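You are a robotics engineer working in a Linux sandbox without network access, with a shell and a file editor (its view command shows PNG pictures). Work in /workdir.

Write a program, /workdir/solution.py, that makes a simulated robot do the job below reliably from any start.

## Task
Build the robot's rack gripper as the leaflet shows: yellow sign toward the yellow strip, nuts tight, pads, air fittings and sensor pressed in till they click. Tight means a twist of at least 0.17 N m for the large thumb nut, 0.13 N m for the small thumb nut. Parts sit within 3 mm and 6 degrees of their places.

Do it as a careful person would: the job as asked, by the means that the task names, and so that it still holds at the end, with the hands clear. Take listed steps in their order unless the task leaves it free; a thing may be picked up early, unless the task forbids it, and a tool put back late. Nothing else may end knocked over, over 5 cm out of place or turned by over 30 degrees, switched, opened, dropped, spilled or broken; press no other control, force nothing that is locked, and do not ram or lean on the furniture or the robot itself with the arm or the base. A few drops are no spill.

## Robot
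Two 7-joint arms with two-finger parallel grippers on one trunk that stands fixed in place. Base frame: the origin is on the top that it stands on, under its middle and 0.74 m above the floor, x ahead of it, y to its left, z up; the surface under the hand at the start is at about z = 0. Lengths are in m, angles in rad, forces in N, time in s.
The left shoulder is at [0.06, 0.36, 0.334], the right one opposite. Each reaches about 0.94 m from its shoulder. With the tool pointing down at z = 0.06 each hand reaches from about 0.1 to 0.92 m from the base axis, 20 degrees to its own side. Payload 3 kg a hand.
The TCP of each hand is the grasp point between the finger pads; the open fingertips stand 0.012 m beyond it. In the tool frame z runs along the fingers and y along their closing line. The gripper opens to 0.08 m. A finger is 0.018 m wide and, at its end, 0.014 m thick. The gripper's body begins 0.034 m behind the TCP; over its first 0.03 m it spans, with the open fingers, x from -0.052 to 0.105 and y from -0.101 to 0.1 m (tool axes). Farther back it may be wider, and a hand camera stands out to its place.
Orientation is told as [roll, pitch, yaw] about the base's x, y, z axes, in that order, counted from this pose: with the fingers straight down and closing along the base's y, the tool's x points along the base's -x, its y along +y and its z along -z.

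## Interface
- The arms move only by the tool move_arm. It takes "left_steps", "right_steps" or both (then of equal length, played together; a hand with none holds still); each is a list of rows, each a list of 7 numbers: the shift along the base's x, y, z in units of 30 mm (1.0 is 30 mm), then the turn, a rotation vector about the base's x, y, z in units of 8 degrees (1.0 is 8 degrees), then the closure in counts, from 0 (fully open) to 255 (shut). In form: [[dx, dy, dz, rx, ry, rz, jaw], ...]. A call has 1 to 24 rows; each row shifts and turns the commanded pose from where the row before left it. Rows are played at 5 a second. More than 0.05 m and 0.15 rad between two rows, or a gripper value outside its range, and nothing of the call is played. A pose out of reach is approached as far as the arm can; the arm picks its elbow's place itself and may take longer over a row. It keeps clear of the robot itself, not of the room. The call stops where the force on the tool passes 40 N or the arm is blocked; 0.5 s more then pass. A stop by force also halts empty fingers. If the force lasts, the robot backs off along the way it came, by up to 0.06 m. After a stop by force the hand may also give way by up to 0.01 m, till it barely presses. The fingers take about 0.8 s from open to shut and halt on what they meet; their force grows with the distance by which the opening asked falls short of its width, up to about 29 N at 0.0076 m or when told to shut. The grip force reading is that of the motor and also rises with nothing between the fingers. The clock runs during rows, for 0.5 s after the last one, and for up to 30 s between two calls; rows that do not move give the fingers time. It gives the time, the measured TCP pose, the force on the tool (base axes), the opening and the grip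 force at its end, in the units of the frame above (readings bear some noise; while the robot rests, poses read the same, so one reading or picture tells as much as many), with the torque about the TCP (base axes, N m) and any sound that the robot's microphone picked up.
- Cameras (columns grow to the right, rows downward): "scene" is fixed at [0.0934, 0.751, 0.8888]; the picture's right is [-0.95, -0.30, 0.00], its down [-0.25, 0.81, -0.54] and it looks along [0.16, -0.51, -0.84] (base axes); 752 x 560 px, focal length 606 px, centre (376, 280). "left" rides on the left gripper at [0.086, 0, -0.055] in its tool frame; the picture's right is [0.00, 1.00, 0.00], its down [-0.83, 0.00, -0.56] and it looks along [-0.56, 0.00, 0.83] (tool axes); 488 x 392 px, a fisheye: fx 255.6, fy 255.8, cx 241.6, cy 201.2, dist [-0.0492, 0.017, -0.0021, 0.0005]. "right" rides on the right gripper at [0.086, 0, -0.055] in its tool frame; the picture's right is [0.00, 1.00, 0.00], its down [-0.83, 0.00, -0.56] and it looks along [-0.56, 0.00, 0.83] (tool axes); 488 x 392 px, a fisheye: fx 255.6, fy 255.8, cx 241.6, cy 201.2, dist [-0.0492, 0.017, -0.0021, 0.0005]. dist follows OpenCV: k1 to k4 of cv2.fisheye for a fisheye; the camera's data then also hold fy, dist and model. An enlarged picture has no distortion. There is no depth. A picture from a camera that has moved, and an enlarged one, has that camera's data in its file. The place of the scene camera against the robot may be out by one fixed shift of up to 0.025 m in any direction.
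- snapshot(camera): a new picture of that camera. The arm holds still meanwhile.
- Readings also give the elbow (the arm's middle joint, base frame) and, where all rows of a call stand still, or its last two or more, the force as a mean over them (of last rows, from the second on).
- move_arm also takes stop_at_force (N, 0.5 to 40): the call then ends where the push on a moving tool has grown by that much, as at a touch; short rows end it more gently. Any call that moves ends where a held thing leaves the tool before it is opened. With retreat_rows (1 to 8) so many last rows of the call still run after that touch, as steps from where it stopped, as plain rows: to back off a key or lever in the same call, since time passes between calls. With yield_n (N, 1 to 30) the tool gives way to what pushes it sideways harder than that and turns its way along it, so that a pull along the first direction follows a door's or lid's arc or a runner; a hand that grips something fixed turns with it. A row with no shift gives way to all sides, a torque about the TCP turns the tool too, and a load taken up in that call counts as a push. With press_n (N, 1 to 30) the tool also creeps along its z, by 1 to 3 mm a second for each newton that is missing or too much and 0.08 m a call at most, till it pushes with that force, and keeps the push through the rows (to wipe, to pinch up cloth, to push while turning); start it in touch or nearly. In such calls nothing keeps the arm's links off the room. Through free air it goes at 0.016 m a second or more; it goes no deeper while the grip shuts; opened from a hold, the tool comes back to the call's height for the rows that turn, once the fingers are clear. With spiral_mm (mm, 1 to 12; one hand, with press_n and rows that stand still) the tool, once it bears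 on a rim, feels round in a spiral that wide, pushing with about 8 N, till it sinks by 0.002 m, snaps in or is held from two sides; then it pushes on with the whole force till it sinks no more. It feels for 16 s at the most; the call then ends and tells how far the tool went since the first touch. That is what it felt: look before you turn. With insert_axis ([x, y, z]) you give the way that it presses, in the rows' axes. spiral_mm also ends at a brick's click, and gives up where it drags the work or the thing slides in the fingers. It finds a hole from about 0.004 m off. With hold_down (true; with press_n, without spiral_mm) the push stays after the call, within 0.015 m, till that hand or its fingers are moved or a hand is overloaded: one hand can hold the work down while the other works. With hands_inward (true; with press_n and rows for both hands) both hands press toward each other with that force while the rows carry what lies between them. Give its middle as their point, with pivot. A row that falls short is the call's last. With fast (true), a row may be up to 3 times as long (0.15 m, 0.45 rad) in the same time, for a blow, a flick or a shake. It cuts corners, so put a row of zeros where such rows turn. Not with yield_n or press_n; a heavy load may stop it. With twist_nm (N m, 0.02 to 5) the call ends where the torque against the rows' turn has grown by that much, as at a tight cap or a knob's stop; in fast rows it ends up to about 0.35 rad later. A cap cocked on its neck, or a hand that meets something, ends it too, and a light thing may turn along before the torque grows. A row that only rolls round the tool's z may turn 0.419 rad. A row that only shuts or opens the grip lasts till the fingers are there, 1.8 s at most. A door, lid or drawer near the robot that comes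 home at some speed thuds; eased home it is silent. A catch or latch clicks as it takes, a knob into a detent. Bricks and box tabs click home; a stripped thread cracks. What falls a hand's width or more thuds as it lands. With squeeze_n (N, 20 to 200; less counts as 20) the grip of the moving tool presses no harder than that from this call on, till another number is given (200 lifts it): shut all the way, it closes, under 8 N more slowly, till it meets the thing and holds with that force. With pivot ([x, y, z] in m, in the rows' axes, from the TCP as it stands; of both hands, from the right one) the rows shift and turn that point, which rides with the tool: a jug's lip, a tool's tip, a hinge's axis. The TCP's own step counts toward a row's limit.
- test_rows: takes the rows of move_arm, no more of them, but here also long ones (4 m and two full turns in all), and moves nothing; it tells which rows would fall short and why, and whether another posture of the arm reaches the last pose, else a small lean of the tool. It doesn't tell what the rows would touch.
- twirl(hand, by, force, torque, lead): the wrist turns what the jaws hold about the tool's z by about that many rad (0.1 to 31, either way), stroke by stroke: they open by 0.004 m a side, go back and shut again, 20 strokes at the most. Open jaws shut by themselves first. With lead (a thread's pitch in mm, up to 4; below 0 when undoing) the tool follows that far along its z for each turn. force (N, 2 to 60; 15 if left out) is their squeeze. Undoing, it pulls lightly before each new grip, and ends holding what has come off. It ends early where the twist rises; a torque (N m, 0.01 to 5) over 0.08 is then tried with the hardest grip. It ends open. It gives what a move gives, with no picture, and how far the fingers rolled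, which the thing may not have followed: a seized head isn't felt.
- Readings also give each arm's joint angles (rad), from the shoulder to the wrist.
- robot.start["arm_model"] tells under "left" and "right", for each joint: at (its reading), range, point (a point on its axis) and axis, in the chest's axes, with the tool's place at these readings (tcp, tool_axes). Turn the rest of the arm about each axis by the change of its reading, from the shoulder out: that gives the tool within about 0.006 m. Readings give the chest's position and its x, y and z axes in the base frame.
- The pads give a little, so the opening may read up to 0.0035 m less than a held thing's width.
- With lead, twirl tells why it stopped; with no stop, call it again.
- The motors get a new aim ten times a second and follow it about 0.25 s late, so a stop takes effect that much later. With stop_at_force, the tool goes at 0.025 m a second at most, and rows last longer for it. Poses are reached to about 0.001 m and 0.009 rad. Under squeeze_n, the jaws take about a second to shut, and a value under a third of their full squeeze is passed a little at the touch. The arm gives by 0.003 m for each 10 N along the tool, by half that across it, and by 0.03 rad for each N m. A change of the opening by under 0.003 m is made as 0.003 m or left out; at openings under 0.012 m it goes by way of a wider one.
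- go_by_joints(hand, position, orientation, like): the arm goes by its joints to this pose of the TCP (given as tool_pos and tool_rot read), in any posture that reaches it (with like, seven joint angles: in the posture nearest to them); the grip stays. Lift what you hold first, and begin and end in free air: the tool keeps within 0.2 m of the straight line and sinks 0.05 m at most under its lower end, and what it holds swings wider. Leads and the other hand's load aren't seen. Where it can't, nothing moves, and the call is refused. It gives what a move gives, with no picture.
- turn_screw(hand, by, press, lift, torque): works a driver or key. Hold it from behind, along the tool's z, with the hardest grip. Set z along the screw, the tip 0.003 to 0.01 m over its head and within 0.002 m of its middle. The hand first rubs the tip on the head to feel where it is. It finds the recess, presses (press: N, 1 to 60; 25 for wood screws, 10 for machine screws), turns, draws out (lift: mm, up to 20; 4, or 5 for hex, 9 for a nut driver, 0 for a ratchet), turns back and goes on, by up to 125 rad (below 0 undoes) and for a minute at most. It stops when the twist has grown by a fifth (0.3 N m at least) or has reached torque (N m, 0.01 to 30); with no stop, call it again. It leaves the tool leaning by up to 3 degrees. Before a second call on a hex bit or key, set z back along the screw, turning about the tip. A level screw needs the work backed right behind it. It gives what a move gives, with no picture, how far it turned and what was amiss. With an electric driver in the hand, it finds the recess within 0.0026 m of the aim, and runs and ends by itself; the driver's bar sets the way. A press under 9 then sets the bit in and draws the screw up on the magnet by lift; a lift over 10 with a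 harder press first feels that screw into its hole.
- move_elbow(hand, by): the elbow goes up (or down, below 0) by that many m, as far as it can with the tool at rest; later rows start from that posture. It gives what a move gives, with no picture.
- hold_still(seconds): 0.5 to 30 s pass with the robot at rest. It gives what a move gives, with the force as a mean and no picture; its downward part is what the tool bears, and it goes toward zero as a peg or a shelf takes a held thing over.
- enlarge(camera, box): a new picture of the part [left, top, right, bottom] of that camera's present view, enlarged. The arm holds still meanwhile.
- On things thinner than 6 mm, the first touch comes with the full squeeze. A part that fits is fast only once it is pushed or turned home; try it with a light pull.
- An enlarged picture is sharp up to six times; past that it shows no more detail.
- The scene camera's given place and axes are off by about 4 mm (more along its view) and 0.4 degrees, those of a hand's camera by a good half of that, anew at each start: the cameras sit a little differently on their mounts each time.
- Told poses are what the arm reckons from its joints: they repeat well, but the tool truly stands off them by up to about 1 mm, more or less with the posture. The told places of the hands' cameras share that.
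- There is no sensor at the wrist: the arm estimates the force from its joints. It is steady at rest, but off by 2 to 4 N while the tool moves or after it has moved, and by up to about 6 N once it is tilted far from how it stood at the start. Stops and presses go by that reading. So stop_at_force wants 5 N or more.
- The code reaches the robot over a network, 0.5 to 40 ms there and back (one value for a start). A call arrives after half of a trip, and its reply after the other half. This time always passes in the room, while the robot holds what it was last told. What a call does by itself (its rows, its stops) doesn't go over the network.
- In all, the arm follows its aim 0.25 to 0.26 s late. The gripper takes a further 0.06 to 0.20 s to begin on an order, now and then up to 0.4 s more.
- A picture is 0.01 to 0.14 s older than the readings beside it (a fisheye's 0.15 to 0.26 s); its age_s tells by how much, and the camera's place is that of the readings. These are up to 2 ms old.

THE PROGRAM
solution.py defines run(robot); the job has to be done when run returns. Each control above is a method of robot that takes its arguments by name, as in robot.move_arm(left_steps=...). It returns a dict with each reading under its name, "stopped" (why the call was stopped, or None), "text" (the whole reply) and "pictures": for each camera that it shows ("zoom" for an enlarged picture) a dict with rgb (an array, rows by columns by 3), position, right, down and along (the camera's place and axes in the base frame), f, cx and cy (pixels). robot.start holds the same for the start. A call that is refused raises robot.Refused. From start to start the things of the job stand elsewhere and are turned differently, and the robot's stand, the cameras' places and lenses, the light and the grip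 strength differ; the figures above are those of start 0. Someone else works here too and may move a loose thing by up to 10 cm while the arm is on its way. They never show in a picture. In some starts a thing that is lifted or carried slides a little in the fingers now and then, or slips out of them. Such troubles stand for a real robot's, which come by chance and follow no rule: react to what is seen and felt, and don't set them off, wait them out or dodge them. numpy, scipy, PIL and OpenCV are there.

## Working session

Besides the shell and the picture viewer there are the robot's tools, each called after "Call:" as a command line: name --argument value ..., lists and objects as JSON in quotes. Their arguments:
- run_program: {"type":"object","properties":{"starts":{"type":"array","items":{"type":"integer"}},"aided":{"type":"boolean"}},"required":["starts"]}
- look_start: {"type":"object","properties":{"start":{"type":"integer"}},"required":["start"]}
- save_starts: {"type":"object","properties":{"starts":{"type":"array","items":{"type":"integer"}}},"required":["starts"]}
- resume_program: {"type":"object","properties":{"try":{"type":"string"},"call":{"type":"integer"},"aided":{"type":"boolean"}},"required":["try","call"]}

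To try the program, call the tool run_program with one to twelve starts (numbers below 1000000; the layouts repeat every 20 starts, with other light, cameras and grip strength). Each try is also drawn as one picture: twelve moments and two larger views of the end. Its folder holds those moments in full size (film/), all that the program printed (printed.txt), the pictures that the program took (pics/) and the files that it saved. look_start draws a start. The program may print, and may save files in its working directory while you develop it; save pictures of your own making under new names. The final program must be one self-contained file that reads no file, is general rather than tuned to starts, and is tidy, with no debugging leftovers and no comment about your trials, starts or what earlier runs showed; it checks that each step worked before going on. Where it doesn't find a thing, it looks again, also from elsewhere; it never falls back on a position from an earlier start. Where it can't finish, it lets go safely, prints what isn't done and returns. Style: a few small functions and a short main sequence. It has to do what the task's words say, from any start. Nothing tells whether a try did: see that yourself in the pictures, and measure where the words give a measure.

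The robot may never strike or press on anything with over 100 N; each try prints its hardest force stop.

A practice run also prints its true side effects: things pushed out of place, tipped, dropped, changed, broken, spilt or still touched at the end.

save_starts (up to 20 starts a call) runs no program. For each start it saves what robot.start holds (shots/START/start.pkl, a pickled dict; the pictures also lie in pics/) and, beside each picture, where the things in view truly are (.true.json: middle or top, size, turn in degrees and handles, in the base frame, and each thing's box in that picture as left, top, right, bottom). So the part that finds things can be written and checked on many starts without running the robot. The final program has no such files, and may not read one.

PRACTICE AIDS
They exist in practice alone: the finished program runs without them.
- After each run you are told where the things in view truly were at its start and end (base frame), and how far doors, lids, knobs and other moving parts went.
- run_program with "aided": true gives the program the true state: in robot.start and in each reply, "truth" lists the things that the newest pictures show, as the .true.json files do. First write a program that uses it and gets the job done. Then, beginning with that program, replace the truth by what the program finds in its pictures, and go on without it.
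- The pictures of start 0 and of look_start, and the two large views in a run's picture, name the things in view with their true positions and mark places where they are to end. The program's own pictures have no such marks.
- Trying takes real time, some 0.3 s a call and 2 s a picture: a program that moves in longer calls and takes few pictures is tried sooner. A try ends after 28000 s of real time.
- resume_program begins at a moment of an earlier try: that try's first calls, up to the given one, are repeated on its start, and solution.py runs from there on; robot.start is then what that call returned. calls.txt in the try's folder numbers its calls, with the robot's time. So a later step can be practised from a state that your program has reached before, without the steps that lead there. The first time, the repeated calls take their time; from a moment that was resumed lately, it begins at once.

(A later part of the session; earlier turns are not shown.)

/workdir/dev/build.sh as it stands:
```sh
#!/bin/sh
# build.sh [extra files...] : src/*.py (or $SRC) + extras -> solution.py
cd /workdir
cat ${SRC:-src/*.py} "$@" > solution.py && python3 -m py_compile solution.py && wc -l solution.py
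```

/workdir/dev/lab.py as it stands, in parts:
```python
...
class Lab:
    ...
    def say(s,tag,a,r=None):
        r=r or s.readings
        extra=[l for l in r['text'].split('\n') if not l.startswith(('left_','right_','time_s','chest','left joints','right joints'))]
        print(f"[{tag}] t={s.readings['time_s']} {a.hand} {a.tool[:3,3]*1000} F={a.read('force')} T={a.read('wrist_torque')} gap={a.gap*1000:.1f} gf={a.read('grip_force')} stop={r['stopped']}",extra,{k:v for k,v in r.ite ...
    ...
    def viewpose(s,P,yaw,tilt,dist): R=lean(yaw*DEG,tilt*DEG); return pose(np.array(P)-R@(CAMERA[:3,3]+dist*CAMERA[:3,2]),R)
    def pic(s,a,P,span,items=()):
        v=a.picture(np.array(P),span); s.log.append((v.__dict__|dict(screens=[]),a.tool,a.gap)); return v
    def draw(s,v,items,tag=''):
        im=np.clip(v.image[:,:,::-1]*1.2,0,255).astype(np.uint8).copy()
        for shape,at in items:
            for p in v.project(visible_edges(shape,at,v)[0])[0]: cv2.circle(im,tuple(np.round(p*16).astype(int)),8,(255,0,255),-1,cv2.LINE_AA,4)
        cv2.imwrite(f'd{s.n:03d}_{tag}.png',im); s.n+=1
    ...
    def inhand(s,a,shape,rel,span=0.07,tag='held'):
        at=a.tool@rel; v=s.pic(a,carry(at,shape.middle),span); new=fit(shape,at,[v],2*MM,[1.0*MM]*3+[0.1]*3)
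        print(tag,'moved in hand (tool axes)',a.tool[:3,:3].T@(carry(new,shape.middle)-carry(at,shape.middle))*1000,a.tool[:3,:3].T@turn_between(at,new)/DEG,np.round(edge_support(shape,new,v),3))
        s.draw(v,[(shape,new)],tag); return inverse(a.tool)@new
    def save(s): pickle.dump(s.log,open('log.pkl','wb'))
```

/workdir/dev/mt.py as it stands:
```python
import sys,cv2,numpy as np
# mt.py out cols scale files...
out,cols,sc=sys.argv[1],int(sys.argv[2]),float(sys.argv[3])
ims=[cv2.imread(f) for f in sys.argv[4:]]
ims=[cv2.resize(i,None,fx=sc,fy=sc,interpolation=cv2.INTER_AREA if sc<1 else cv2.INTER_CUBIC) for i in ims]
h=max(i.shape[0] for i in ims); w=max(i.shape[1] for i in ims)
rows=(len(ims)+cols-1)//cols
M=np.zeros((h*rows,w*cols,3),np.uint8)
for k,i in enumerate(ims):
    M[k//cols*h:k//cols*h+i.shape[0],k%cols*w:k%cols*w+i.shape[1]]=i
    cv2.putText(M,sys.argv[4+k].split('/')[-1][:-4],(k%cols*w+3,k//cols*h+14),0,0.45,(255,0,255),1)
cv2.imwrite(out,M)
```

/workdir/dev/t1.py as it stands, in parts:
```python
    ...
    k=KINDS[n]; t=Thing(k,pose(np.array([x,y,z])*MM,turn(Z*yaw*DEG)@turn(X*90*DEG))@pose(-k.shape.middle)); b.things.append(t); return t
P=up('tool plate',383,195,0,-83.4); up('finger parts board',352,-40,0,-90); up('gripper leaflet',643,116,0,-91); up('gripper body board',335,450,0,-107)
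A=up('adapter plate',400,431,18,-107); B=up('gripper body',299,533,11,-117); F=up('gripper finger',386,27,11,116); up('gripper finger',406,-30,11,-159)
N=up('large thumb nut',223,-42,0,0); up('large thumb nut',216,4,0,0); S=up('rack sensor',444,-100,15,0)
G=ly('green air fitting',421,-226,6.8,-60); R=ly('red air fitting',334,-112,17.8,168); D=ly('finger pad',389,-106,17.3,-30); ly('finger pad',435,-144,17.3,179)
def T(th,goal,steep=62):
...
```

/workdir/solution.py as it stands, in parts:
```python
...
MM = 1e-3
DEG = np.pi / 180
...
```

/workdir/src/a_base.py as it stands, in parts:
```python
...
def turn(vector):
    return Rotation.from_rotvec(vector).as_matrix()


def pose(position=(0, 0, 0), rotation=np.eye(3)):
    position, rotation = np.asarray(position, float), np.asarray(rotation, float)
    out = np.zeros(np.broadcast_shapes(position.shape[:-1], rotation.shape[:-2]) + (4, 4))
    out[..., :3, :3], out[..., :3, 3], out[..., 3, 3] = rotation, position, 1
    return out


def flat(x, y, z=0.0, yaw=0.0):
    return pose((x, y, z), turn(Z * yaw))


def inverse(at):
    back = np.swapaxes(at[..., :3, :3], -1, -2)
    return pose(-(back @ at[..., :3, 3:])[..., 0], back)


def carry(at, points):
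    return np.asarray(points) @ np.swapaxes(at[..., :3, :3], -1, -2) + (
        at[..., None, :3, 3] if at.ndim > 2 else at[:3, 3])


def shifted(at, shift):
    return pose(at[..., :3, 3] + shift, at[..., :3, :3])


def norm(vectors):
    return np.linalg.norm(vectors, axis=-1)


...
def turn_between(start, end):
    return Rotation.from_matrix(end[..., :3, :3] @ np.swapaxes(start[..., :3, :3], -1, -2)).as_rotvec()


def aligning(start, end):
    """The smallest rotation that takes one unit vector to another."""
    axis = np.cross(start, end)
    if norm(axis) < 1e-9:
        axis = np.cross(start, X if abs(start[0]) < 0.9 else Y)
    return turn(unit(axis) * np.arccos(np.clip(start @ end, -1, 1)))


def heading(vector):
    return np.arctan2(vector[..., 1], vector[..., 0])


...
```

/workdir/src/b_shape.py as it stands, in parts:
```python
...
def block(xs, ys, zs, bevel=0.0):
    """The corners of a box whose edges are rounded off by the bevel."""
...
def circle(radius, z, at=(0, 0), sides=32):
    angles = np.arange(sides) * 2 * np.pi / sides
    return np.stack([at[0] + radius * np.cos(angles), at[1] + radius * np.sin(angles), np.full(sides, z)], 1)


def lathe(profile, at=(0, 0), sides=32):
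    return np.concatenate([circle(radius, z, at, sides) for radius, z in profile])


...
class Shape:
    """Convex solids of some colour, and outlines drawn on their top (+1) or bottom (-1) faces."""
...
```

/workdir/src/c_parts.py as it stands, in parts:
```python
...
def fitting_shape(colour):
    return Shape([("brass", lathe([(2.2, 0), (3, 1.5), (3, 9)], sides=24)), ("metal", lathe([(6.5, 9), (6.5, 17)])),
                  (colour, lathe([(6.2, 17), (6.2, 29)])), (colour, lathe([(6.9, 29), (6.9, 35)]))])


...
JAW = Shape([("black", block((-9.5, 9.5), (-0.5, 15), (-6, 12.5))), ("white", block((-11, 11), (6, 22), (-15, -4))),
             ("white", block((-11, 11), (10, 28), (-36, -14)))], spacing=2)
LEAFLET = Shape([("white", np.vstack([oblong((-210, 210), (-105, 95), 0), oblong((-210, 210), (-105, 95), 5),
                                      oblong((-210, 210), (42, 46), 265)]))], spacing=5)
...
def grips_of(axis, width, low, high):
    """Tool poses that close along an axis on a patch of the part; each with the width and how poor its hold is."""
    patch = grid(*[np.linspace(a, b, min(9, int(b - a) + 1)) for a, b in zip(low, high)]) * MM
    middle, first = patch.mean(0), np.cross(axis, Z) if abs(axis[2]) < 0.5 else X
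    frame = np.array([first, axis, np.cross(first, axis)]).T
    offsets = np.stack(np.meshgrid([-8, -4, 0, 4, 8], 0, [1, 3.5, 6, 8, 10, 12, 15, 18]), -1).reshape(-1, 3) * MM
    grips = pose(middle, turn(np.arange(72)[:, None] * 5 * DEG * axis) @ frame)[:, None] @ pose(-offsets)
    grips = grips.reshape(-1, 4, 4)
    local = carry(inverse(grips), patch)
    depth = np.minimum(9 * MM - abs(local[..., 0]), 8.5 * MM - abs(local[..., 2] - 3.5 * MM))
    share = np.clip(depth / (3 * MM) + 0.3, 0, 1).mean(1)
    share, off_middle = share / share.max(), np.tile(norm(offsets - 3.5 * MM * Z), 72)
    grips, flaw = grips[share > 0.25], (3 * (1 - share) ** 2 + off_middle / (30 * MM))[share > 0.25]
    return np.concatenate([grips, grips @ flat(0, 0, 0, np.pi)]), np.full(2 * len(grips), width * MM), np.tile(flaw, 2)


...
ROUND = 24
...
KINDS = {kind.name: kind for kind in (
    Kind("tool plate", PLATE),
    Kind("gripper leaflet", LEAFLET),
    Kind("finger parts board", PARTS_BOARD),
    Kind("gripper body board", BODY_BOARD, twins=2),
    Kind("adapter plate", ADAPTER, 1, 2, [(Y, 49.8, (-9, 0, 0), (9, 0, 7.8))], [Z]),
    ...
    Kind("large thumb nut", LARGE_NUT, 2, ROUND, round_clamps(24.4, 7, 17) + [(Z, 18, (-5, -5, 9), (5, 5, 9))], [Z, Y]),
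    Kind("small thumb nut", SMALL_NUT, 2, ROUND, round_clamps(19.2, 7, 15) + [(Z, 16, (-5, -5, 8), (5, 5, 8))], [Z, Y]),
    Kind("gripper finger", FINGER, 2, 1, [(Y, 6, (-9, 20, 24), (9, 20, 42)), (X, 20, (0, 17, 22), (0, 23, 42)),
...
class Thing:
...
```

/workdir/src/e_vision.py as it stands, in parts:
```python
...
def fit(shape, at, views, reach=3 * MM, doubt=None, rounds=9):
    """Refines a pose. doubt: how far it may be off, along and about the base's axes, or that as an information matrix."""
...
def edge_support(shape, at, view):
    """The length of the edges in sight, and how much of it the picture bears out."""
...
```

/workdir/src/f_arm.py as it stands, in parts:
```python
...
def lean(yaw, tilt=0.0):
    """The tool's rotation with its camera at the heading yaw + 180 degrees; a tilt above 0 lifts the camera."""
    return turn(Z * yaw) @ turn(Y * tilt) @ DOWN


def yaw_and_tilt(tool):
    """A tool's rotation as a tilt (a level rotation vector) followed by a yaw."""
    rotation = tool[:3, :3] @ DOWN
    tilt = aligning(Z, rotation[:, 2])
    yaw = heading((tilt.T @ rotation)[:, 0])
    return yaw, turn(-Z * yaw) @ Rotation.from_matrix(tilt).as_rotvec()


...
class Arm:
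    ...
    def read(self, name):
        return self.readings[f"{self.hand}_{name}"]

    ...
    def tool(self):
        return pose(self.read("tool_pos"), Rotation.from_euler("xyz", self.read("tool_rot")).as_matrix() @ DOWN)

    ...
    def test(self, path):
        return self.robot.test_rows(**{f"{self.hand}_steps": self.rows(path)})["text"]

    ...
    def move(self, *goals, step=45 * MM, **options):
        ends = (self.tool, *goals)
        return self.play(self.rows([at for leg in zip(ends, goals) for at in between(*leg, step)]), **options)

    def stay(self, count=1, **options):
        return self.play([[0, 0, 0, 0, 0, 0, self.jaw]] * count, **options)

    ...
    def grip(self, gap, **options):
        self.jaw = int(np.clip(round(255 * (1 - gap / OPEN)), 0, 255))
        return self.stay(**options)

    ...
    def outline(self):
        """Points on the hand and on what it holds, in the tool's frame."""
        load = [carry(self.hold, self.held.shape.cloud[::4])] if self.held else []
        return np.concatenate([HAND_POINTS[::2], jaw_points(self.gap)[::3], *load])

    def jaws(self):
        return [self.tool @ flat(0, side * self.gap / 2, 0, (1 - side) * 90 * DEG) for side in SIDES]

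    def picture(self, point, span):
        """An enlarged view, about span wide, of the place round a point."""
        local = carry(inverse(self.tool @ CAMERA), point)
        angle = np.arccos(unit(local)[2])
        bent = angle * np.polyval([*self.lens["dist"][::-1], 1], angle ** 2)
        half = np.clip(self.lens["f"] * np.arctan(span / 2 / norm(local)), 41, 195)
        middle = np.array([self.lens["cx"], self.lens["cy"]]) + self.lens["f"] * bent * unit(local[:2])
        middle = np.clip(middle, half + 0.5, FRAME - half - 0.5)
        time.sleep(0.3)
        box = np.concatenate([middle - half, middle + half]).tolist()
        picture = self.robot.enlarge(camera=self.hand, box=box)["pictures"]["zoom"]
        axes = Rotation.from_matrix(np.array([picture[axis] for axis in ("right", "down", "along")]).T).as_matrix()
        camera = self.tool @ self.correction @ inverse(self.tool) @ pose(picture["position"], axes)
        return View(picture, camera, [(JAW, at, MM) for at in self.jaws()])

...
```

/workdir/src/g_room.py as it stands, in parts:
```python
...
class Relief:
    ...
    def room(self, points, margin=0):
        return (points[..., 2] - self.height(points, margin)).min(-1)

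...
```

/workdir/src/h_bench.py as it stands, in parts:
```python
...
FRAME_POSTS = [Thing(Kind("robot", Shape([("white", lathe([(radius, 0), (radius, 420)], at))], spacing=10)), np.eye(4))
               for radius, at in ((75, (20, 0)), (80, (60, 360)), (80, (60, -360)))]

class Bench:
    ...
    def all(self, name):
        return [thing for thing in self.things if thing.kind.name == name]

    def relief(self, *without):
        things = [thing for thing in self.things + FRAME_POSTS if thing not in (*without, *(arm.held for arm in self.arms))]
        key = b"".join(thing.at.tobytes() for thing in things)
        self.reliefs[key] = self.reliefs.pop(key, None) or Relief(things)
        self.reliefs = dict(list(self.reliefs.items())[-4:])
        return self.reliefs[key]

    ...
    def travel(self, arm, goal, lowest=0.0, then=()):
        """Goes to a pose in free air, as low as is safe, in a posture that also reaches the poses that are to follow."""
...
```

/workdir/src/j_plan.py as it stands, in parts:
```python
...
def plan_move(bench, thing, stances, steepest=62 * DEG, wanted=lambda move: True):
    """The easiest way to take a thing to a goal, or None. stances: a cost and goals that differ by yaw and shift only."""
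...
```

```bash
cd /workdir && cat > dev/lab2.py <<'E'

class Lab2(Lab):
    def __init__(s,robot,state=None,corr=None):
        super().__init__(robot,corr); s.b=Bench(robot); 
        for a,o in zip(s.b.arms,(s.L,s.R)): a.jaw,a.correction=o.jaw,o.correction
        s.L,s.R=s.b.arms; s.readings=s.L.readings
    def up(s,n,x,y,z,yaw):
        k=KINDS[n]; t=Thing(k,flat(x*MM,y*MM,z*MM,yaw*DEG)); s.b.things.append(t); return t
    def put(s,n,at): t=Thing(KINDS[n],np.array(at)); s.b.things.append(t); return t
    def hover(s,a,tool,least=0.03): return shifted(tool,Z*max(least,0.010-s.b.relief().room(carry(tool,a.outline()),7)))
    def settle(s,a,G,point=(0,0,0),tol=0.3,tries=8):
        es=[]
        for _ in range(tries):
            e=(carry(a.tool,point)-carry(G,point))*1000; w=norm(turn_between(a.tool,G)); es.append(f'{e}/{w*1000:.0f}')
            if norm(e[:2])<tol and abs(e[2])<1 and w<0.012: break
            a.move(G)
        print('   settle',' '.join(es))
    def pick(s,m,span=0.08,doubt=[1.5*MM]*3+[0.03]*3):
        a,t,b=m.arm,m.thing,s.b; b.use(a); a.grip(m.opening); G=t.at@m.grip
        f=lambda T:(np.round(yaw_and_tilt(T)[0]/DEG),np.round(yaw_and_tilt(T)[1]/DEG),T[:3,3]*1000)
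        print('PICK',t.kind.name,a.hand,round(m.cost,2),f(G),f(m.goal@m.grip))
        b.travel(a,s.hover(a,G),then=[G]); v=s.pic(a,t.middle,span); new=fit(t.shape,t.at,[v],3*MM,doubt)
        print('  refit',(carry(new,t.shape.middle)-t.middle)*1000,turn_between(t.at,new)/DEG,np.round(edge_support(t.shape,new,v),3)); t.at=new; s.draw(v,[(t.shape,new)],'pre')
        G=t.at@m.grip; a.move(shifted(G,Z*0.012)); r=a.move(G,stop_at_force=10); s.settle(a,G,tol=0.6); s.say('at',a,r)
        r=a.grip(0); s.say('grip',a,r); a.held=t; a.hold=inverse(a.tool)@t.at
        a.hold=shifted(a.hold,-Y*(a.hold@m.grip)[1,3]); 
        r=a.move(s.hover(a,a.tool,0.05),step=15*MM); s.say('lift',a,r)
        a.hold=s.inhand(a,t.shape,a.hold,span)
    def present(s,m,rise,span=0.09,base=None,off=(0,0,0)):
        a,t,b=m.arm,m.thing,s.b; G=m.goal@inverse(a.hold); G0=shifted(G,Z*rise)
        b.travel(a,s.hover(a,G0,0.005),then=[G]); a.move(shifted(G0,Z*0.003))
        a.hold=s.inhand(a,t.shape,a.hold,span); goal=m.goal
        if base is not None:
            v=s.pic(a,goal[:3,3],0.12); v.screens.append((t.shape,a.tool@a.hold,MM)); new=fit(base.shape,base.at,[v],2*MM,[MM,MM,0.3*MM,.001,.001,.004])
            goal=new@inverse(base.at)@goal; print('  target moved',(goal-m.goal)[:3,3]*1000); s.draw(v,[(base.shape,new)],'base')
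        if len(t.kind.twins)==ROUND:
            now=a.tool@a.hold; goal=pose(goal[:3,3],aligning(now[:3,2],goal[:3,2])@now[:3,:3])
        G=shifted(goal@inverse(a.hold),np.array(off)*MM); s.settle(a,shifted(G,Z*(rise+0.001)),a.hold[:3,3]); s.say('over',a); s.goal=goal
        return G
    def where(s,a,tag=''): print('   part vs goal',tag,(a.tool@a.hold-s.goal)[:3,3]*1000,turn_between(s.goal,a.tool@a.hold)/DEG)
    def release(s,m,at=None):
        a,t=m.arm,m.thing; r=a.grip(max(m.width+0.008,0.013)); s.say('open',a,r); t.at=m.goal if at is None else at; a.held=None
        a.move(s.hover(a,a.tool,0.04))
    def check(s,m,span=0.09):
        a,t=m.arm,m.thing; v=s.pic(a,t.middle,span); new=fit(t.shape,t.at,[v],3*MM,[.0005,.0005,.004,.05,.05,.05]); s.draw(v,[(t.shape,new)],'done')
        print('  ends',(new-t.at)[:3,3]*1000,turn_between(t.at,new)/DEG,np.round(edge_support(t.shape,new,v),3))
    def lying(s,a,n,c,z):
        k=KINDS[n]; c=np.array([*c,z])*MM; s.b.use(a); s.b.travel(a,s.viewpose(c,0,20,0.17),0.1); v=s.pic(a,c,0.08)
        cands=[pose(c,turn(Z*y*DEG)@turn(X*90*DEG))@pose(-k.shape.middle) for y in range(0,360,15)]
        cands=[fit(k.shape,at,[v],2*MM,[.002,.002,.0003,.01,.01,.2]) for at in cands]
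        at=max(cands,key=lambda at:edge_support(k.shape,at,v)[1]); s.draw(v,[(k.shape,at)],'lying'); print(n,repr(at.round(5).tolist())); return s.put(n,at)
    def start0(s):
        P=s.up('tool plate',383.2,194.8,-0.4,-83.4); s.up('finger parts board',352,-40,0,-90); s.up('gripper leaflet',643,116,0,-91); s.up('gripper body board',335,450,0,-107)
        s.up('adapter plate',400,431,18,-107); s.up('gripper body',299,533,11,-117); s.up('gripper finger',386,27,11,116); s.up('gripper finger',406,-30,11,-159)
        s.up('large thumb nut',223,-42,0,0); s.up('large thumb nut',216,4,0,0); s.up('small thumb nut',290,-175,0,0); s.up('small thumb nut',220,-176,0,0)
        s.put('rack sensor',P.at@flat(.046,-.047,.0253)); return P
CORR={'left':[0.669,0.442,2.080,-0.068,0.144,-0.077],'right':[0.095,0.355,-0.892,0.158,-0.112,0.019]}
E
cat > dev/x3.py <<'E'

def run(robot):
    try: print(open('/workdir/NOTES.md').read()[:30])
    except Exception as e: print('cannot read',e)
    b=Lab2(robot,corr=CORR); L,R=b.L,b.R; P=b.start0(); b.b.busy=R
    G=b.put('green air fitting',[[0.0597,0.49466,-0.86703,0.4367],[-0.0648,-0.86483,-0.49786,-0.21779],[-0.99611,0.08591,-0.01958,0.00678],[0,0,0,1]])
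    G.at=pose(G.at[:3,3],turn(Z*heading(G.at[:3,2]))@turn(Y*91*DEG))
    for n,c in (('finger pad',(389,-106)),('finger pad',(435,-144))): b.lying(R,n,c,17.3)
    RF=b.lying(R,'red air fitting',(334,-114),17.8)
    for yaw,tilt,z in ((180,0,.015),(90,0,.015),(0,0,.015),(180,-20,.015),(0,30,.015),(180,0,.3)):
        for x in (0.14,):
            print(yaw,tilt,z,x,R.test([pose((0.3,-0.1,0.2),lean(90*DEG)),pose((0.3,0,0.2),lean(yaw*DEG,tilt*DEG)),pose((0.3,0,z),lean(yaw*DEG,tilt*DEG)),pose((0.08,0,z),lean(yaw*DEG,tilt*DEG))])[:260])
    L.strain=lambda *a,**k:np.inf
    m=plan_move(b.b,G,[(0,P.at@flat(-.046,.047,.0253)@G.kind.twins)]); b.pick(m)
    T=b.present(m,0.011,base=P,off=(1.5,0,0)); b.where(R)
    r=R.move(shifted(T,Z*0.005),stop_at_force=6); b.say('touch',R,r); b.where(R)
    r=R.stay(3,press_n=27,spiral_mm=4,insert_axis=[0,0,-1]); b.say('spiral',R,r); b.where(R)
    R.hold=b.inhand(R,G.shape,R.hold); b.where(R)
    b.release(m); b.check(m)
    b.save()
E
dev/build.sh dev/const.py dev/lab.py dev/lab2.py dev/x3.py; tail -3 runs/008_start0/calls.txt
```

```text
1025 solution.py
93 93.9 s test_rows
94 96.2 s move_arm
95 96.5 s enlarge
```

Call:
resume_program --try "008_start0" --call 95 --aided true

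```text
start 0: the program ran to its end; ended at 133 s after 37 calls; force stops 0; side effects: none; picture: runs/009_start0/film.png
truly, at the start (base frame, m): tool plate middle [0.38, 0.195, 0.026], turned -83.0 degrees; adapter plate middle [0.4, 0.431, 0.022], turned -107.0 degrees; gripper body middle [0.299, 0.533, 0.041], turned -117.0 degrees; gripper finger middle [0.386, 0.027, 0.035], turned 116.0 degrees; gripper finger middle [0.406, -0.03, 0.035], turned -159.0 degrees; large thumb nut middle [0.223, -0.042, 0.009], turned 169.0 degrees; small thumb nut middle [0.29, -0.175, 0.008], turned 178.0 degrees; finger pad middle [0.389, -0.106, 0.018], turned -30.0 degrees; large thumb nut middle [0.216, 0.004, 0.009], turned 10.0 degrees; small thumb nut middle [0.22, -0.176, 0.008], turned -134.0 degrees; finger pad middle [0.435, -0.144, 0.018], turned 179.0 degrees; green air fitting middle [0.421, -0.226, 0.007], turned 132.0 degrees; red air fitting middle [0.334, -0.112, 0.018], turned 168.0 degrees; rack sensor middle [0.444, -0.1, 0.043], turned -90.0 degrees; gripper leaflet middle [0.643, 0.116, 0.133], turned -91.0 degrees; finger parts board middle [0.352, -0.04, 0.012], turned -90.0 degrees
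truly, at the end (base frame, m): tool plate middle [0.38, 0.195, 0.026], turned -83.0 degrees; adapter plate middle [0.4, 0.431, 0.022], turned -107.0 degrees; gripper body middle [0.299, 0.533, 0.041], turned -117.0 degrees; gripper finger middle [0.386, 0.027, 0.035], turned 116.0 degrees; gripper finger middle [0.406, -0.03, 0.035], turned -159.0 degrees; large thumb nut middle [0.223, -0.042, 0.009], turned 169.0 degrees; small thumb nut middle [0.29, -0.175, 0.008], turned 178.0 degrees; finger pad middle [0.389, -0.106, 0.018], turned -30.0 degrees; large thumb nut middle [0.216, 0.004, 0.009], turned 10.0 degrees; small thumb nut middle [0.22, -0.176, 0.008], turned -134.0 degrees; finger pad middle [0.435, -0.144, 0.018], turned 179.0 degrees; green air fitting middle [0.424, 0.246, 0.043], turned 150.0 degrees; red air fitting middle [0.334, -0.114, 0.018], turned -108.0 degrees; rack sensor middle [0.342, 0.144, 0.053], turned -50.0 degrees; gripper body board middle [0.333, 0.451, 0.009], turned -107.0 degrees; gripper leaflet middle [0.643, 0.116, 0.133], turned -91.0 degrees
 meet the robot's body; short by 0.063 m and 0.0 rad; no clear posture reaches the last pose from here; it does with the tool turned by [0.0, 0.524, 0.0] rad about the base axes)
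180 -20 0.015 0.14 every row is in reach
0 30 0.015 0.14 every row is in reach
180 0 0.3 0.14 every row is in reach
PICK green air fitting right 4.23 (np.float64(30.0), array([  0., -31.,   0.]), array([ 415.26, -230.1 ,   17.01])) (np.float64(142.0), array([-0., 60.,  0.]), array([416.25, 252.52,  49.44]))
  refit [ 0.28  0.71 -0.19] [-0.07  0.15 -0.08] [0.13 0.1 ]
   settle [ 0.43 -0.23 -0.04]/4
[at] t=112.1 right [ 416.  -229.6   16.8] F=[-1.0, 0.5, 0.2] T=[0.05, -0.1, 0.24] gap=30.1 gf=0.0 stop=None [] {}
[grip] t=113.2 right [ 416.  -229.6   16.8] F=[-1.0, -0.1, -0.3] T=[0.18, -0.14, 0.24] gap=12.5 gf=29.2 stop=None [] {}
[lift] t=114.6 right [ 415.6 -229.9   67. ] F=[-0.9, -0.2, 0.5] T=[0.13, -0.13, 0.05] gap=12.5 gf=28.9 stop=None [] {}
held moved in hand (tool axes) [ 0.05  0.03 -0.04] [0.01 0.66 0.03] [0.08 0.05]
held moved in hand (tool axes) [-0.58 -0.03  0.12] [ 0.47 -2.5   0.76] [0.09 0.07]
  target moved [-0.48  0.24 -0.15]
   settle [-2.2   0.73  1.53]/50 [ 0.7   0.21 -0.25]/6 [-0.24 -0.13 -0.33]/4
[over] t=123.2 right [417.2 252.7  60.9] F=[1.9, 0.2, 0.9] T=[0.21, 0.0, -0.19] gap=12.5 gf=28.6 stop=None [] {'3.48 times; it has an f, cx and cy of its own': ''}
   part vs goal  [ 1.26 -0.13 11.67] [0.01 0.22 0.02]
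[touch] t=124.0 right [417.  252.8  54.8] F=[0.8, 0.4, 1.2] T=[0.32, -0.02, 0.0] gap=12.5 gf=29.1 stop=None [] {}
   part vs goal  [ 1.04 -0.05  5.58] [-0.04  0.26  0.03]
[spiral] t=130.6 right [416.5 252.9  48. ] F=[1.2, 0.6, 1.9] T=[0.17, 0.02, 0.03] gap=12.5 gf=28.8 stop=stopped in row 3 (right hand): it sank and bears again, or is held from two sides; the commanded pose is now the measured one ['the right tool went since the first touch: [-0.0004, 0.0, -0.0017]', 'heard: snap', 'stopped in row 3 (right hand): it sank and bears again, or is held from two sides; the commanded pose is now the measured one'] {'the right tool went since the first touch': [-0.0004, 0.0, -0.0017], 'heard': 'snap'}
   part vs goal  [ 1.03 -0.68 -0.84] [-1.06 -1.49 -1.99]
held moved in hand (tool axes) [-0.08  0.09 -0.27] [-0.01 -1.68 -0.14] [0.09 0.07]
   part vs goal  [ 0.34 -0.27 -0.8 ] [-0.1  -0.1  -1.94]
[open] t=131.9 right [416.5 252.9  48. ] F=[0.9, -0.2, 1.1] T=[0.18, -0.08, 0.05] gap=20.5 gf=0.1 stop=None [] {}
  ends [-0.14 -0.09  0.45] [-1.26 -1.22  0.01] [0.1  0.08]
```

```bash
cd /workdir; cat > dev/last.sh <<'E'
#!/bin/sh
# last.sh [cols] [scale]: montage of the newest run's d*.png
cd /workdir; d=$(ls -d runs/* | tail -1); echo $d; tail -1 $d/calls.txt
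python3 dev/mt.py dev/a.png ${1:-4} ${2:-0.8} $d/d0*.png
E
chmod +x dev/last.sh; dev/last.sh; head -c 6000 $(ls -d runs/* | tail -1)/printed.txt
```

```text
runs/009_start0
132 133.0 s enlarge
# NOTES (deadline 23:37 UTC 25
finger pad [[-0.86278, 0.00336, 0.50558, 0.38419], [0.50558, 0.00284, 0.86277, -0.11448], [0.00146, 0.99999, -0.00415, 0.01731], [0.0, 0.0, 0.0, 1.0]]
finger pad [[0.99971, 8e-05, -0.02419, 0.43517], [-0.02419, -9e-05, -0.99971, -0.13404], [-8e-05, 1.0, -9e-05, 0.0173], [0.0, 0.0, 0.0, 1.0]]
red air fitting [[-0.2026, -0.00266, -0.97926, 0.35083], [-0.97926, 0.00055, 0.2026, -0.11791], [-0.0, 1.0, -0.00272, 0.01782], [0.0, 0.0, 0.0, 1.0]]
180 0 0.015 0.14 right hand would fall short: row 4 (row 4: the arm would meet the robot's body; short by 0.007 m and 0.0 rad; no clear posture reaches the last pose from here; it does with the tool turned by [-0.192, 0.192, 0.0] rad about the base axes)
90 0 0.015 0.14 right hand would fall short: row 4 (row 4: the arm would meet the robot's body; short by 0.062 m and 0.0 rad; no clear posture reaches the last pose from here)
0 0 0.015 0.14 right hand would fall short: row 4 (row 4: the arm would meet the robot's body; short by 0.063 m and 0.0 rad; no clear posture reaches the last pose from here; it does with the tool turned by [0.0, 0.524, 0.0] rad about the base axes)
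180 -20 0.015 0.14 every row is in reach
0 30 0.015 0.14 every row is in reach
180 0 0.3 0.14 every row is in reach
PICK green air fitting right 4.23 (np.float64(30.0), array([  0., -31.,   0.]), array([ 415.26, -230.1 ,   17.01])) (np.float64(142.0), array([-0., 60.,  0.]), array([416.25, 252.52,  49.44]))
  refit [ 0.28  0.71 -0.19] [-0.07  0.15 -0.08] [0.13 0.1 ]
   settle [ 0.43 -0.23 -0.04]/4
[at] t=112.1 right [ 416.  -229.6   16.8] F=[-1.0, 0.5, 0.2] T=[0.05, -0.1, 0.24] gap=30.1 gf=0.0 stop=None [] {}
[grip] t=113.2 right [ 416.  -229.6   16.8] F=[-1.0, -0.1, -0.3] T=[0.18, -0.14, 0.24] gap=12.5 gf=29.2 stop=None [] {}
[lift] t=114.6 right [ 415.6 -229.9   67. ] F=[-0.9, -0.2, 0.5] T=[0.13, -0.13, 0.05] gap=12.5 gf=28.9 stop=None [] {}
held moved in hand (tool axes) [ 0.05  0.03 -0.04] [0.01 0.66 0.03] [0.08 0.05]
held moved in hand (tool axes) [-0.58 -0.03  0.12] [ 0.47 -2.5   0.76] [0.09 0.07]
  target moved [-0.48  0.24 -0.15]
   settle [-2.2   0.73  1.53]/50 [ 0.7   0.21 -0.25]/6 [-0.24 -0.13 -0.33]/4
[over] t=123.2 right [417.2 252.7  60.9] F=[1.9, 0.2, 0.9] T=[0.21, 0.0, -0.19] gap=12.5 gf=28.6 stop=None [] {'3.48 times; it has an f, cx and cy of its own': ''}
   part vs goal  [ 1.26 -0.13 11.67] [0.01 0.22 0.02]
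[touch] t=124.0 right [417.  252.8  54.8] F=[0.8, 0.4, 1.2] T=[0.32, -0.02, 0.0] gap=12.5 gf=29.1 stop=None [] {}
   part vs goal  [ 1.04 -0.05  5.58] [-0.04  0.26  0.03]
[spiral] t=130.6 right [416.5 252.9  48. ] F=[1.2, 0.6, 1.9] T=[0.17, 0.02, 0.03] gap=12.5 gf=28.8 stop=stopped in row 3 (right hand): it sank and bears again, or is held from two sides; the commanded pose is now the measured one ['the right tool went since the first touch: [-0.0004, 0.0, -0.0017]', 'heard: snap', 'stopped in row 3 (right hand): it sank and bears again, or is held from two sides; the commanded pose is now the measured one'] {'the right tool went since the first touch': [-0.0004, 0.0, -0.0017], 'heard': 'snap'}
   part vs goal  [ 1.03 -0.68 -0.84] [-1.06 -1.49 -1.99]
held moved in hand (tool axes) [-0.08  0.09 -0.27] [-0.01 -1.68 -0.14] [0.09 0.07]
   part vs goal  [ 0.34 -0.27 -0.8 ] [-0.1  -0.1  -1.94]
[open] t=131.9 right [416.5 252.9  48. ] F=[0.9, -0.2, 1.1] T=[0.18, -0.08, 0.05] gap=20.5 gf=0.1 stop=None [] {}
  ends [-0.14 -0.09  0.45] [-1.26 -1.22  0.01] [0.1  0.08]
```

View /workdir/dev/a.png

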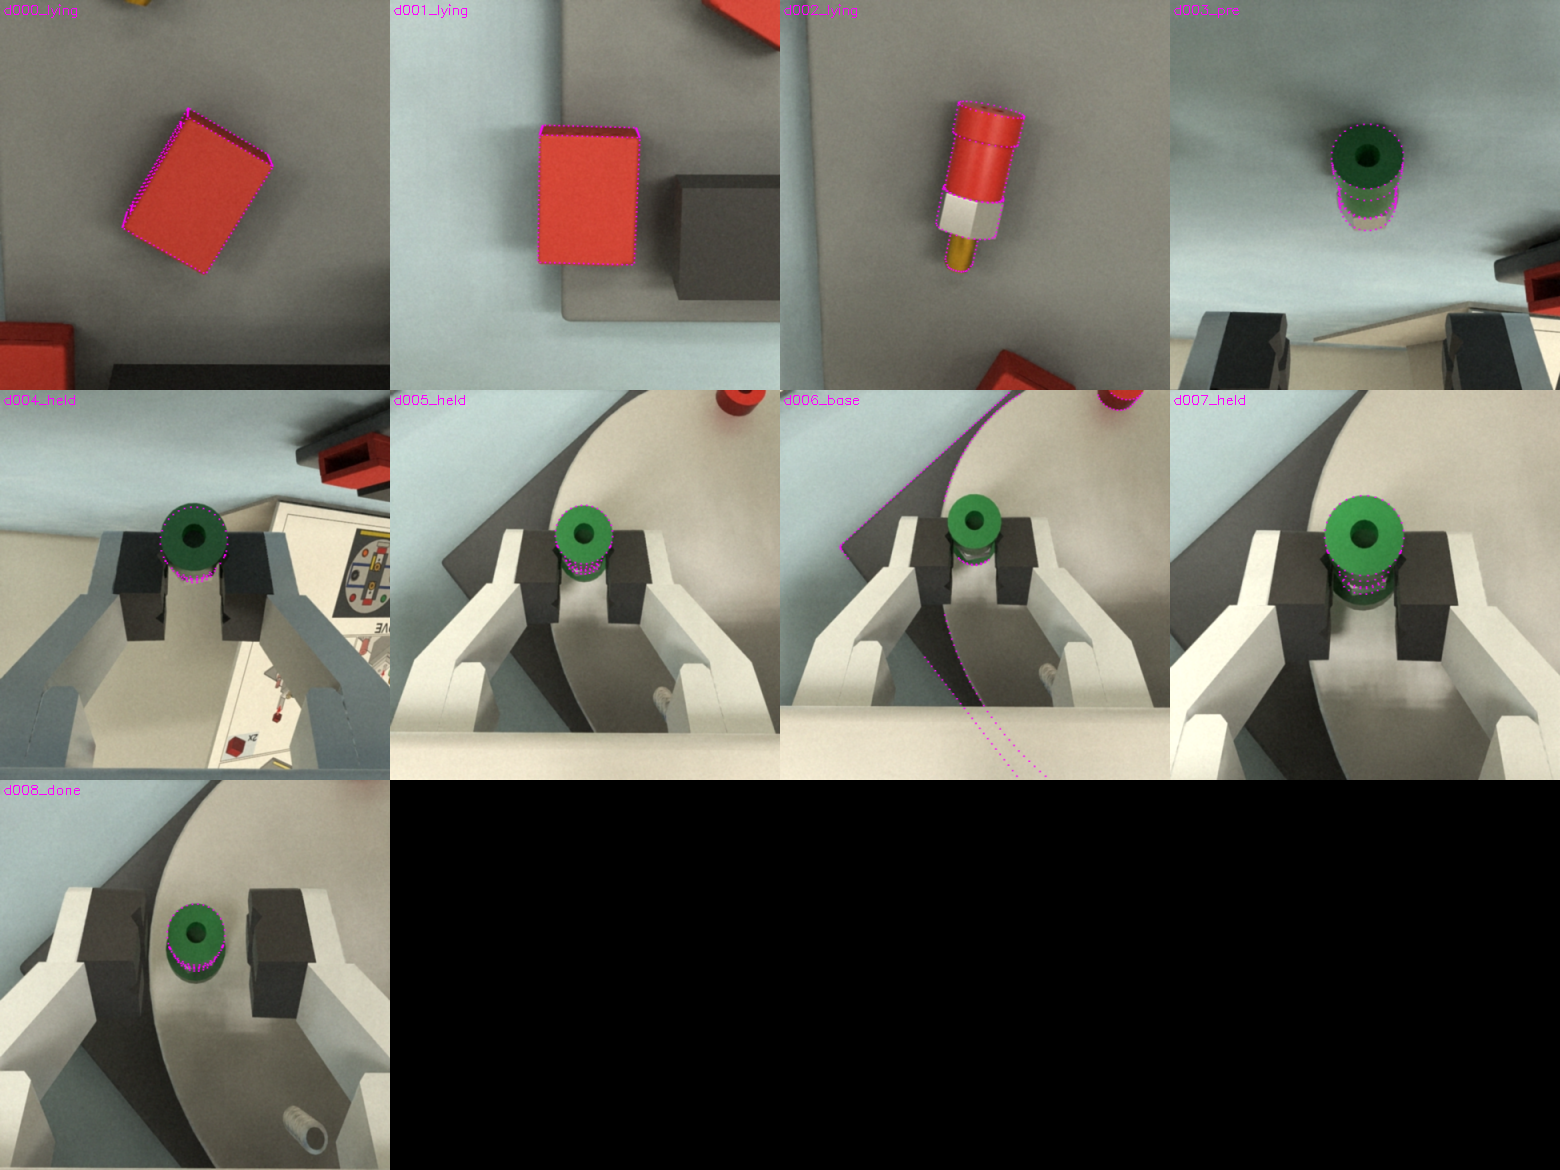

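```bash
cd /workdir && python3 - <<'E'
s=open('src/c_parts.py').read()
s=s.replace('''(colour, lathe([(6.9, 29), (6.9, 35)]))])''','''(colour, lathe([(6.9, 29), (6.9, 35)]))],
                 [(1, circle(2.2, 35))])''')
s=s.replace('''LEAFLET =''','''PALM = Shape([("white", block((-21, 21), (-104, 104), (-75, -34)))], spacing=10)
LEAFLET =''')
s=s.replace("[1, 3.5, 6, 8, 10, 12, 15, 18]","[1, 3.5, 5.5, 7, 8.5, 10, 12, 14, 16, 18]")
open('src/c_parts.py','w').write(s)
s=open('src/f_arm.py').read()
s=s.replace("[(JAW, at, MM) for at in self.jaws()])","[(PALM, self.tool, MM)] + [(JAW, at, 0.5 * MM) for at in self.jaws()])")
open('src/f_arm.py','w').write(s)
s=open('src/h_bench.py').read()
s=s.replace("((75, (20, 0)),","((38, (0, 0)),")
open('src/h_bench.py','w').write(s)
s=open('dev/lab2.py').read()
s=s.replace("    def start0(s):",'''    def dump(s,name='state.pkl'): pickle.dump([(t.kind.name,t.at) for t in s.b.things],open(name,'wb'))
    def load(s,f):
        for n,at in pickle.load(open(f,'rb')): s.put(n,at)
        return s.b.all('tool plate')[0]
    def start0(s):''')
open('dev/lab2.py','w').write(s)
E
cat > dev/x4.py <<'E'

def run(robot):
    b=Lab2(robot,corr=CORR); L,R=b.L,b.R; P=b.start0(); b.b.busy=R; A=b.b.all
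    b.put('green air fitting',P.at@flat(-.046,.047,.0253))
    b.put('finger pad',[[-0.86278, 0.00336, 0.50558, 0.38419], [0.50558, 0.00284, 0.86277, -0.11448], [0.00146, 0.99999, -0.00415, 0.01731], [0.0, 0.0, 0.0, 1.0]])
    b.put('finger pad',[[0.99971, 8e-05, -0.02419, 0.43517], [-0.02419, -9e-05, -0.99971, -0.13404], [-8e-05, 1.0, -9e-05, 0.0173], [0.0, 0.0, 0.0, 1.0]])
    b.put('red air fitting',[[-0.2026, -0.00266, -0.97926, 0.35083], [-0.97926, 0.00055, 0.2026, -0.11791], [-0.0, 1.0, -0.00272, 0.01782], [0.0, 0.0, 0.0, 1.0]])
    for name,z,rise in (('adapter plate',.0243,.029),('gripper body',.0323,.021)):
        t=A(name)[0]; m=plan_move(b.b,t,[(0,P.at@flat(0,0,z)@t.kind.twins)],2*DEG); a=m.arm; b.pick(m,0.18,[2*MM,2*MM,MM,.003,.003,.03])
        T=b.present(m,rise,0.18,base=P); b.where(a)
        r=a.move(shifted(T,-Z*0.003),stop_at_force=8); b.say('down',a,r); b.where(a)
        if (a.tool-T)[2,3]>0.003:
            r=a.stay(3,press_n=10,spiral_mm=4); b.say('spiral',a,r); b.where(a)
            r=a.move(shifted(a.tool,Z*((T-a.tool)[2,3]-0.003)),stop_at_force=8); b.say('down',a,r); b.where(a)
        b.release(m); b.check(m,0.18)
    t=A('large thumb nut')[0]
    goal=P.at@flat(.058,0,.0383)
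    m=plan_move(b.b,t,[(0,goal@t.kind.twins[[0,12]])],2*DEG); a=m.arm; b.pick(m)
    T=b.present(m,0.015,base=P); b.where(a)
    r=a.move(shifted(T,Z*0.002),stop_at_force=6); b.say('down',a,r); b.where(a)
    print('yaw in plate',(yaw_and_tilt(a.tool)[0]-heading(P.at[:3,0]))/DEG, 'hold',a.hold.tolist())
    b.dump(); b.save()
E
dev/build.sh dev/const.py dev/lab.py dev/lab2.py dev/x4.py
```

```text
1033 solution.py
```

Call:
resume_program --try "009_start0" --call 132 --aided true

```text
start 0: the program ran to its end; ended at 213 s after 63 calls; force stops 1, the hardest at 40 N; side effects: body nut0 is still touched; picture: runs/010_start0/film.png
truly, at the start (base frame, m): tool plate middle [0.38, 0.195, 0.026], turned -83.0 degrees; adapter plate middle [0.4, 0.431, 0.022], turned -107.0 degrees; gripper body middle [0.299, 0.533, 0.041], turned -117.0 degrees; gripper finger middle [0.386, 0.027, 0.035], turned 116.0 degrees; gripper finger middle [0.406, -0.03, 0.035], turned -159.0 degrees; large thumb nut middle [0.223, -0.042, 0.009], turned 169.0 degrees; small thumb nut middle [0.29, -0.175, 0.008], turned 178.0 degrees; finger pad middle [0.389, -0.106, 0.018], turned -30.0 degrees; large thumb nut middle [0.216, 0.004, 0.009], turned 10.0 degrees; small thumb nut middle [0.22, -0.176, 0.008], turned -134.0 degrees; finger pad middle [0.435, -0.144, 0.018], turned 179.0 degrees; green air fitting middle [0.421, -0.226, 0.007], turned 132.0 degrees; red air fitting middle [0.334, -0.112, 0.018], turned 168.0 degrees; rack sensor middle [0.444, -0.1, 0.043], turned -90.0 degrees; gripper leaflet middle [0.643, 0.116, 0.133], turned -91.0 degrees; finger parts board middle [0.352, -0.04, 0.012], turned -90.0 degrees
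truly, at the end (base frame, m): tool plate middle [0.38, 0.195, 0.026], turned -83.0 degrees; adapter plate middle [0.384, 0.195, 0.028], turned -83.0 degrees; gripper body middle [0.384, 0.195, 0.062], turned -83.0 degrees; gripper finger middle [0.386, 0.027, 0.035], turned 116.0 degrees; gripper finger middle [0.406, -0.03, 0.035], turned -159.0 degrees; large thumb nut middle [0.39, 0.137, 0.053], turned -92.0 degrees; small thumb nut middle [0.29, -0.175, 0.008], turned 178.0 degrees; finger pad middle [0.389, -0.106, 0.018], turned -30.0 degrees; large thumb nut middle [0.216, 0.004, 0.009], turned 10.0 degrees; small thumb nut middle [0.22, -0.176, 0.008], turned -134.0 degrees; finger pad middle [0.435, -0.144, 0.018], turned 179.0 degrees; green air fitting middle [0.425, 0.246, 0.044], turned 149.0 degrees; red air fitting middle [0.334, -0.114, 0.018], turned -108.0 degrees; rack sensor middle [0.342, 0.144, 0.053], turned -50.0 degrees; finger parts board middle [0.352, -0.04, 0.012], turned -90.0 degrees; gripper leaflet middle [0.643, 0.116, 0.133], turned -91.0 degrees
, 0.7] T=[-0.05, -0.1, 0.08] gap=51.9 gf=0.1 stop=None ['stops so far: 1, the hardest at 40 N'] {'stops so far': '1, the hardest at 40 N'}
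  ends [ 0.73 -0.77  0.34] [-0.06  0.03  0.29] [0.97 0.77]
PICK large thumb nut left 0.65 (np.float64(-165.0), array([0., 0., 0.]), array([219.14, -43.04,  15.5 ])) (np.float64(-68.0), array([0., 0., 0.]), array([391.34, 133.47,  53.4 ]))
  refit [ 0.48 -0.65  0.43] [ 0.45 -0.21  0.02] [0.1  0.08]
   settle [ 0.11 -0.26 -0.2 ]/8
[at] t=203.1 left [219.7 -44.   15.7] F=[-1.5, 0.9, -0.4] T=[-0.08, -0.07, 0.11] gap=35.0 gf=0.0 stop=None ['stops so far: 1, the hardest at 40 N'] {'stops so far': '1, the hardest at 40 N'}
[grip] t=204.0 left [219.7 -44.   15.7] F=[-1.5, 0.9, -0.4] T=[-0.09, -0.07, 0.12] gap=22.0 gf=29.4 stop=None ['stops so far: 1, the hardest at 40 N'] {'stops so far': '1, the hardest at 40 N'}
[lift] t=205.3 left [219.1 -43.4  66.3] F=[-0.2, 0.4, -2.0] T=[-0.02, -0.01, -0.02] gap=22.0 gf=29.1 stop=None ['stops so far: 1, the hardest at 40 N'] {'stops so far': '1, the hardest at 40 N'}
held moved in hand (tool axes) [-0.44  1.31  0.38] [-0.01 -0.45 -0.24] [0.07 0.07]
held moved in hand (tool axes) [-0.69 -1.05 -0.27] [-0.42 -0.11 -0.4 ] [0.07 0.06]
  target moved [ 0.25 -0.27  0.19]
   settle [-1.22 -0.28  1.61]/10 [0.2  0.21 0.44]/4
[over] t=211.8 left [391.2 134.3  69.9] F=[-0.7, 0.2, 0.9] T=[-0.01, -0.03, 0.04] gap=22.0 gf=29.4 stop=None ['stops so far: 1, the hardest at 40 N'] {'2.50 times; it has an f, cx and cy of its own': '', 'stops so far': '1, the hardest at 40 N'}
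   part vs goal  [ 0.2   0.21 16.44] [ 0.18  0.12 -0.11]
[down] t=213.1 left [391.2 134.   59.7] F=[-2.2, 1.4, 0.6] T=[-0.17, -0.14, 0.04] gap=21.8 gf=28.8 stop=stopped in row 1 (left hand): the force on the tool changed by as much as was asked; the commanded pose now lies on the row's line, as far along as the tool got ['stops so far: 1, the hardest at 40 N', "stopped in row 1 (left hand): the force on the tool changed by as much as was asked; the commanded pose now lies on the row's line, as far along as the tool got"] {'stops so far': '1, the hardest at 40 N'}
   part vs goal  [ 0.16 -0.12  6.23] [ 0.06  0.26 -0.11]
yaw in plate 14.704365753029675 hold [[0.9677904761088814, 0.2515094359554079, 0.01116234645297313, 0.0027285014859117773], [0.251534433182812, -0.9678479572277413, -0.0008721315782122117, 0.0002317846872864071], [0.010584104891063316, 0.003651755123346373, -0.9999373187396163, 0.015413805897114732], [0.0, 0.0, 0.0, 1.0]]
```

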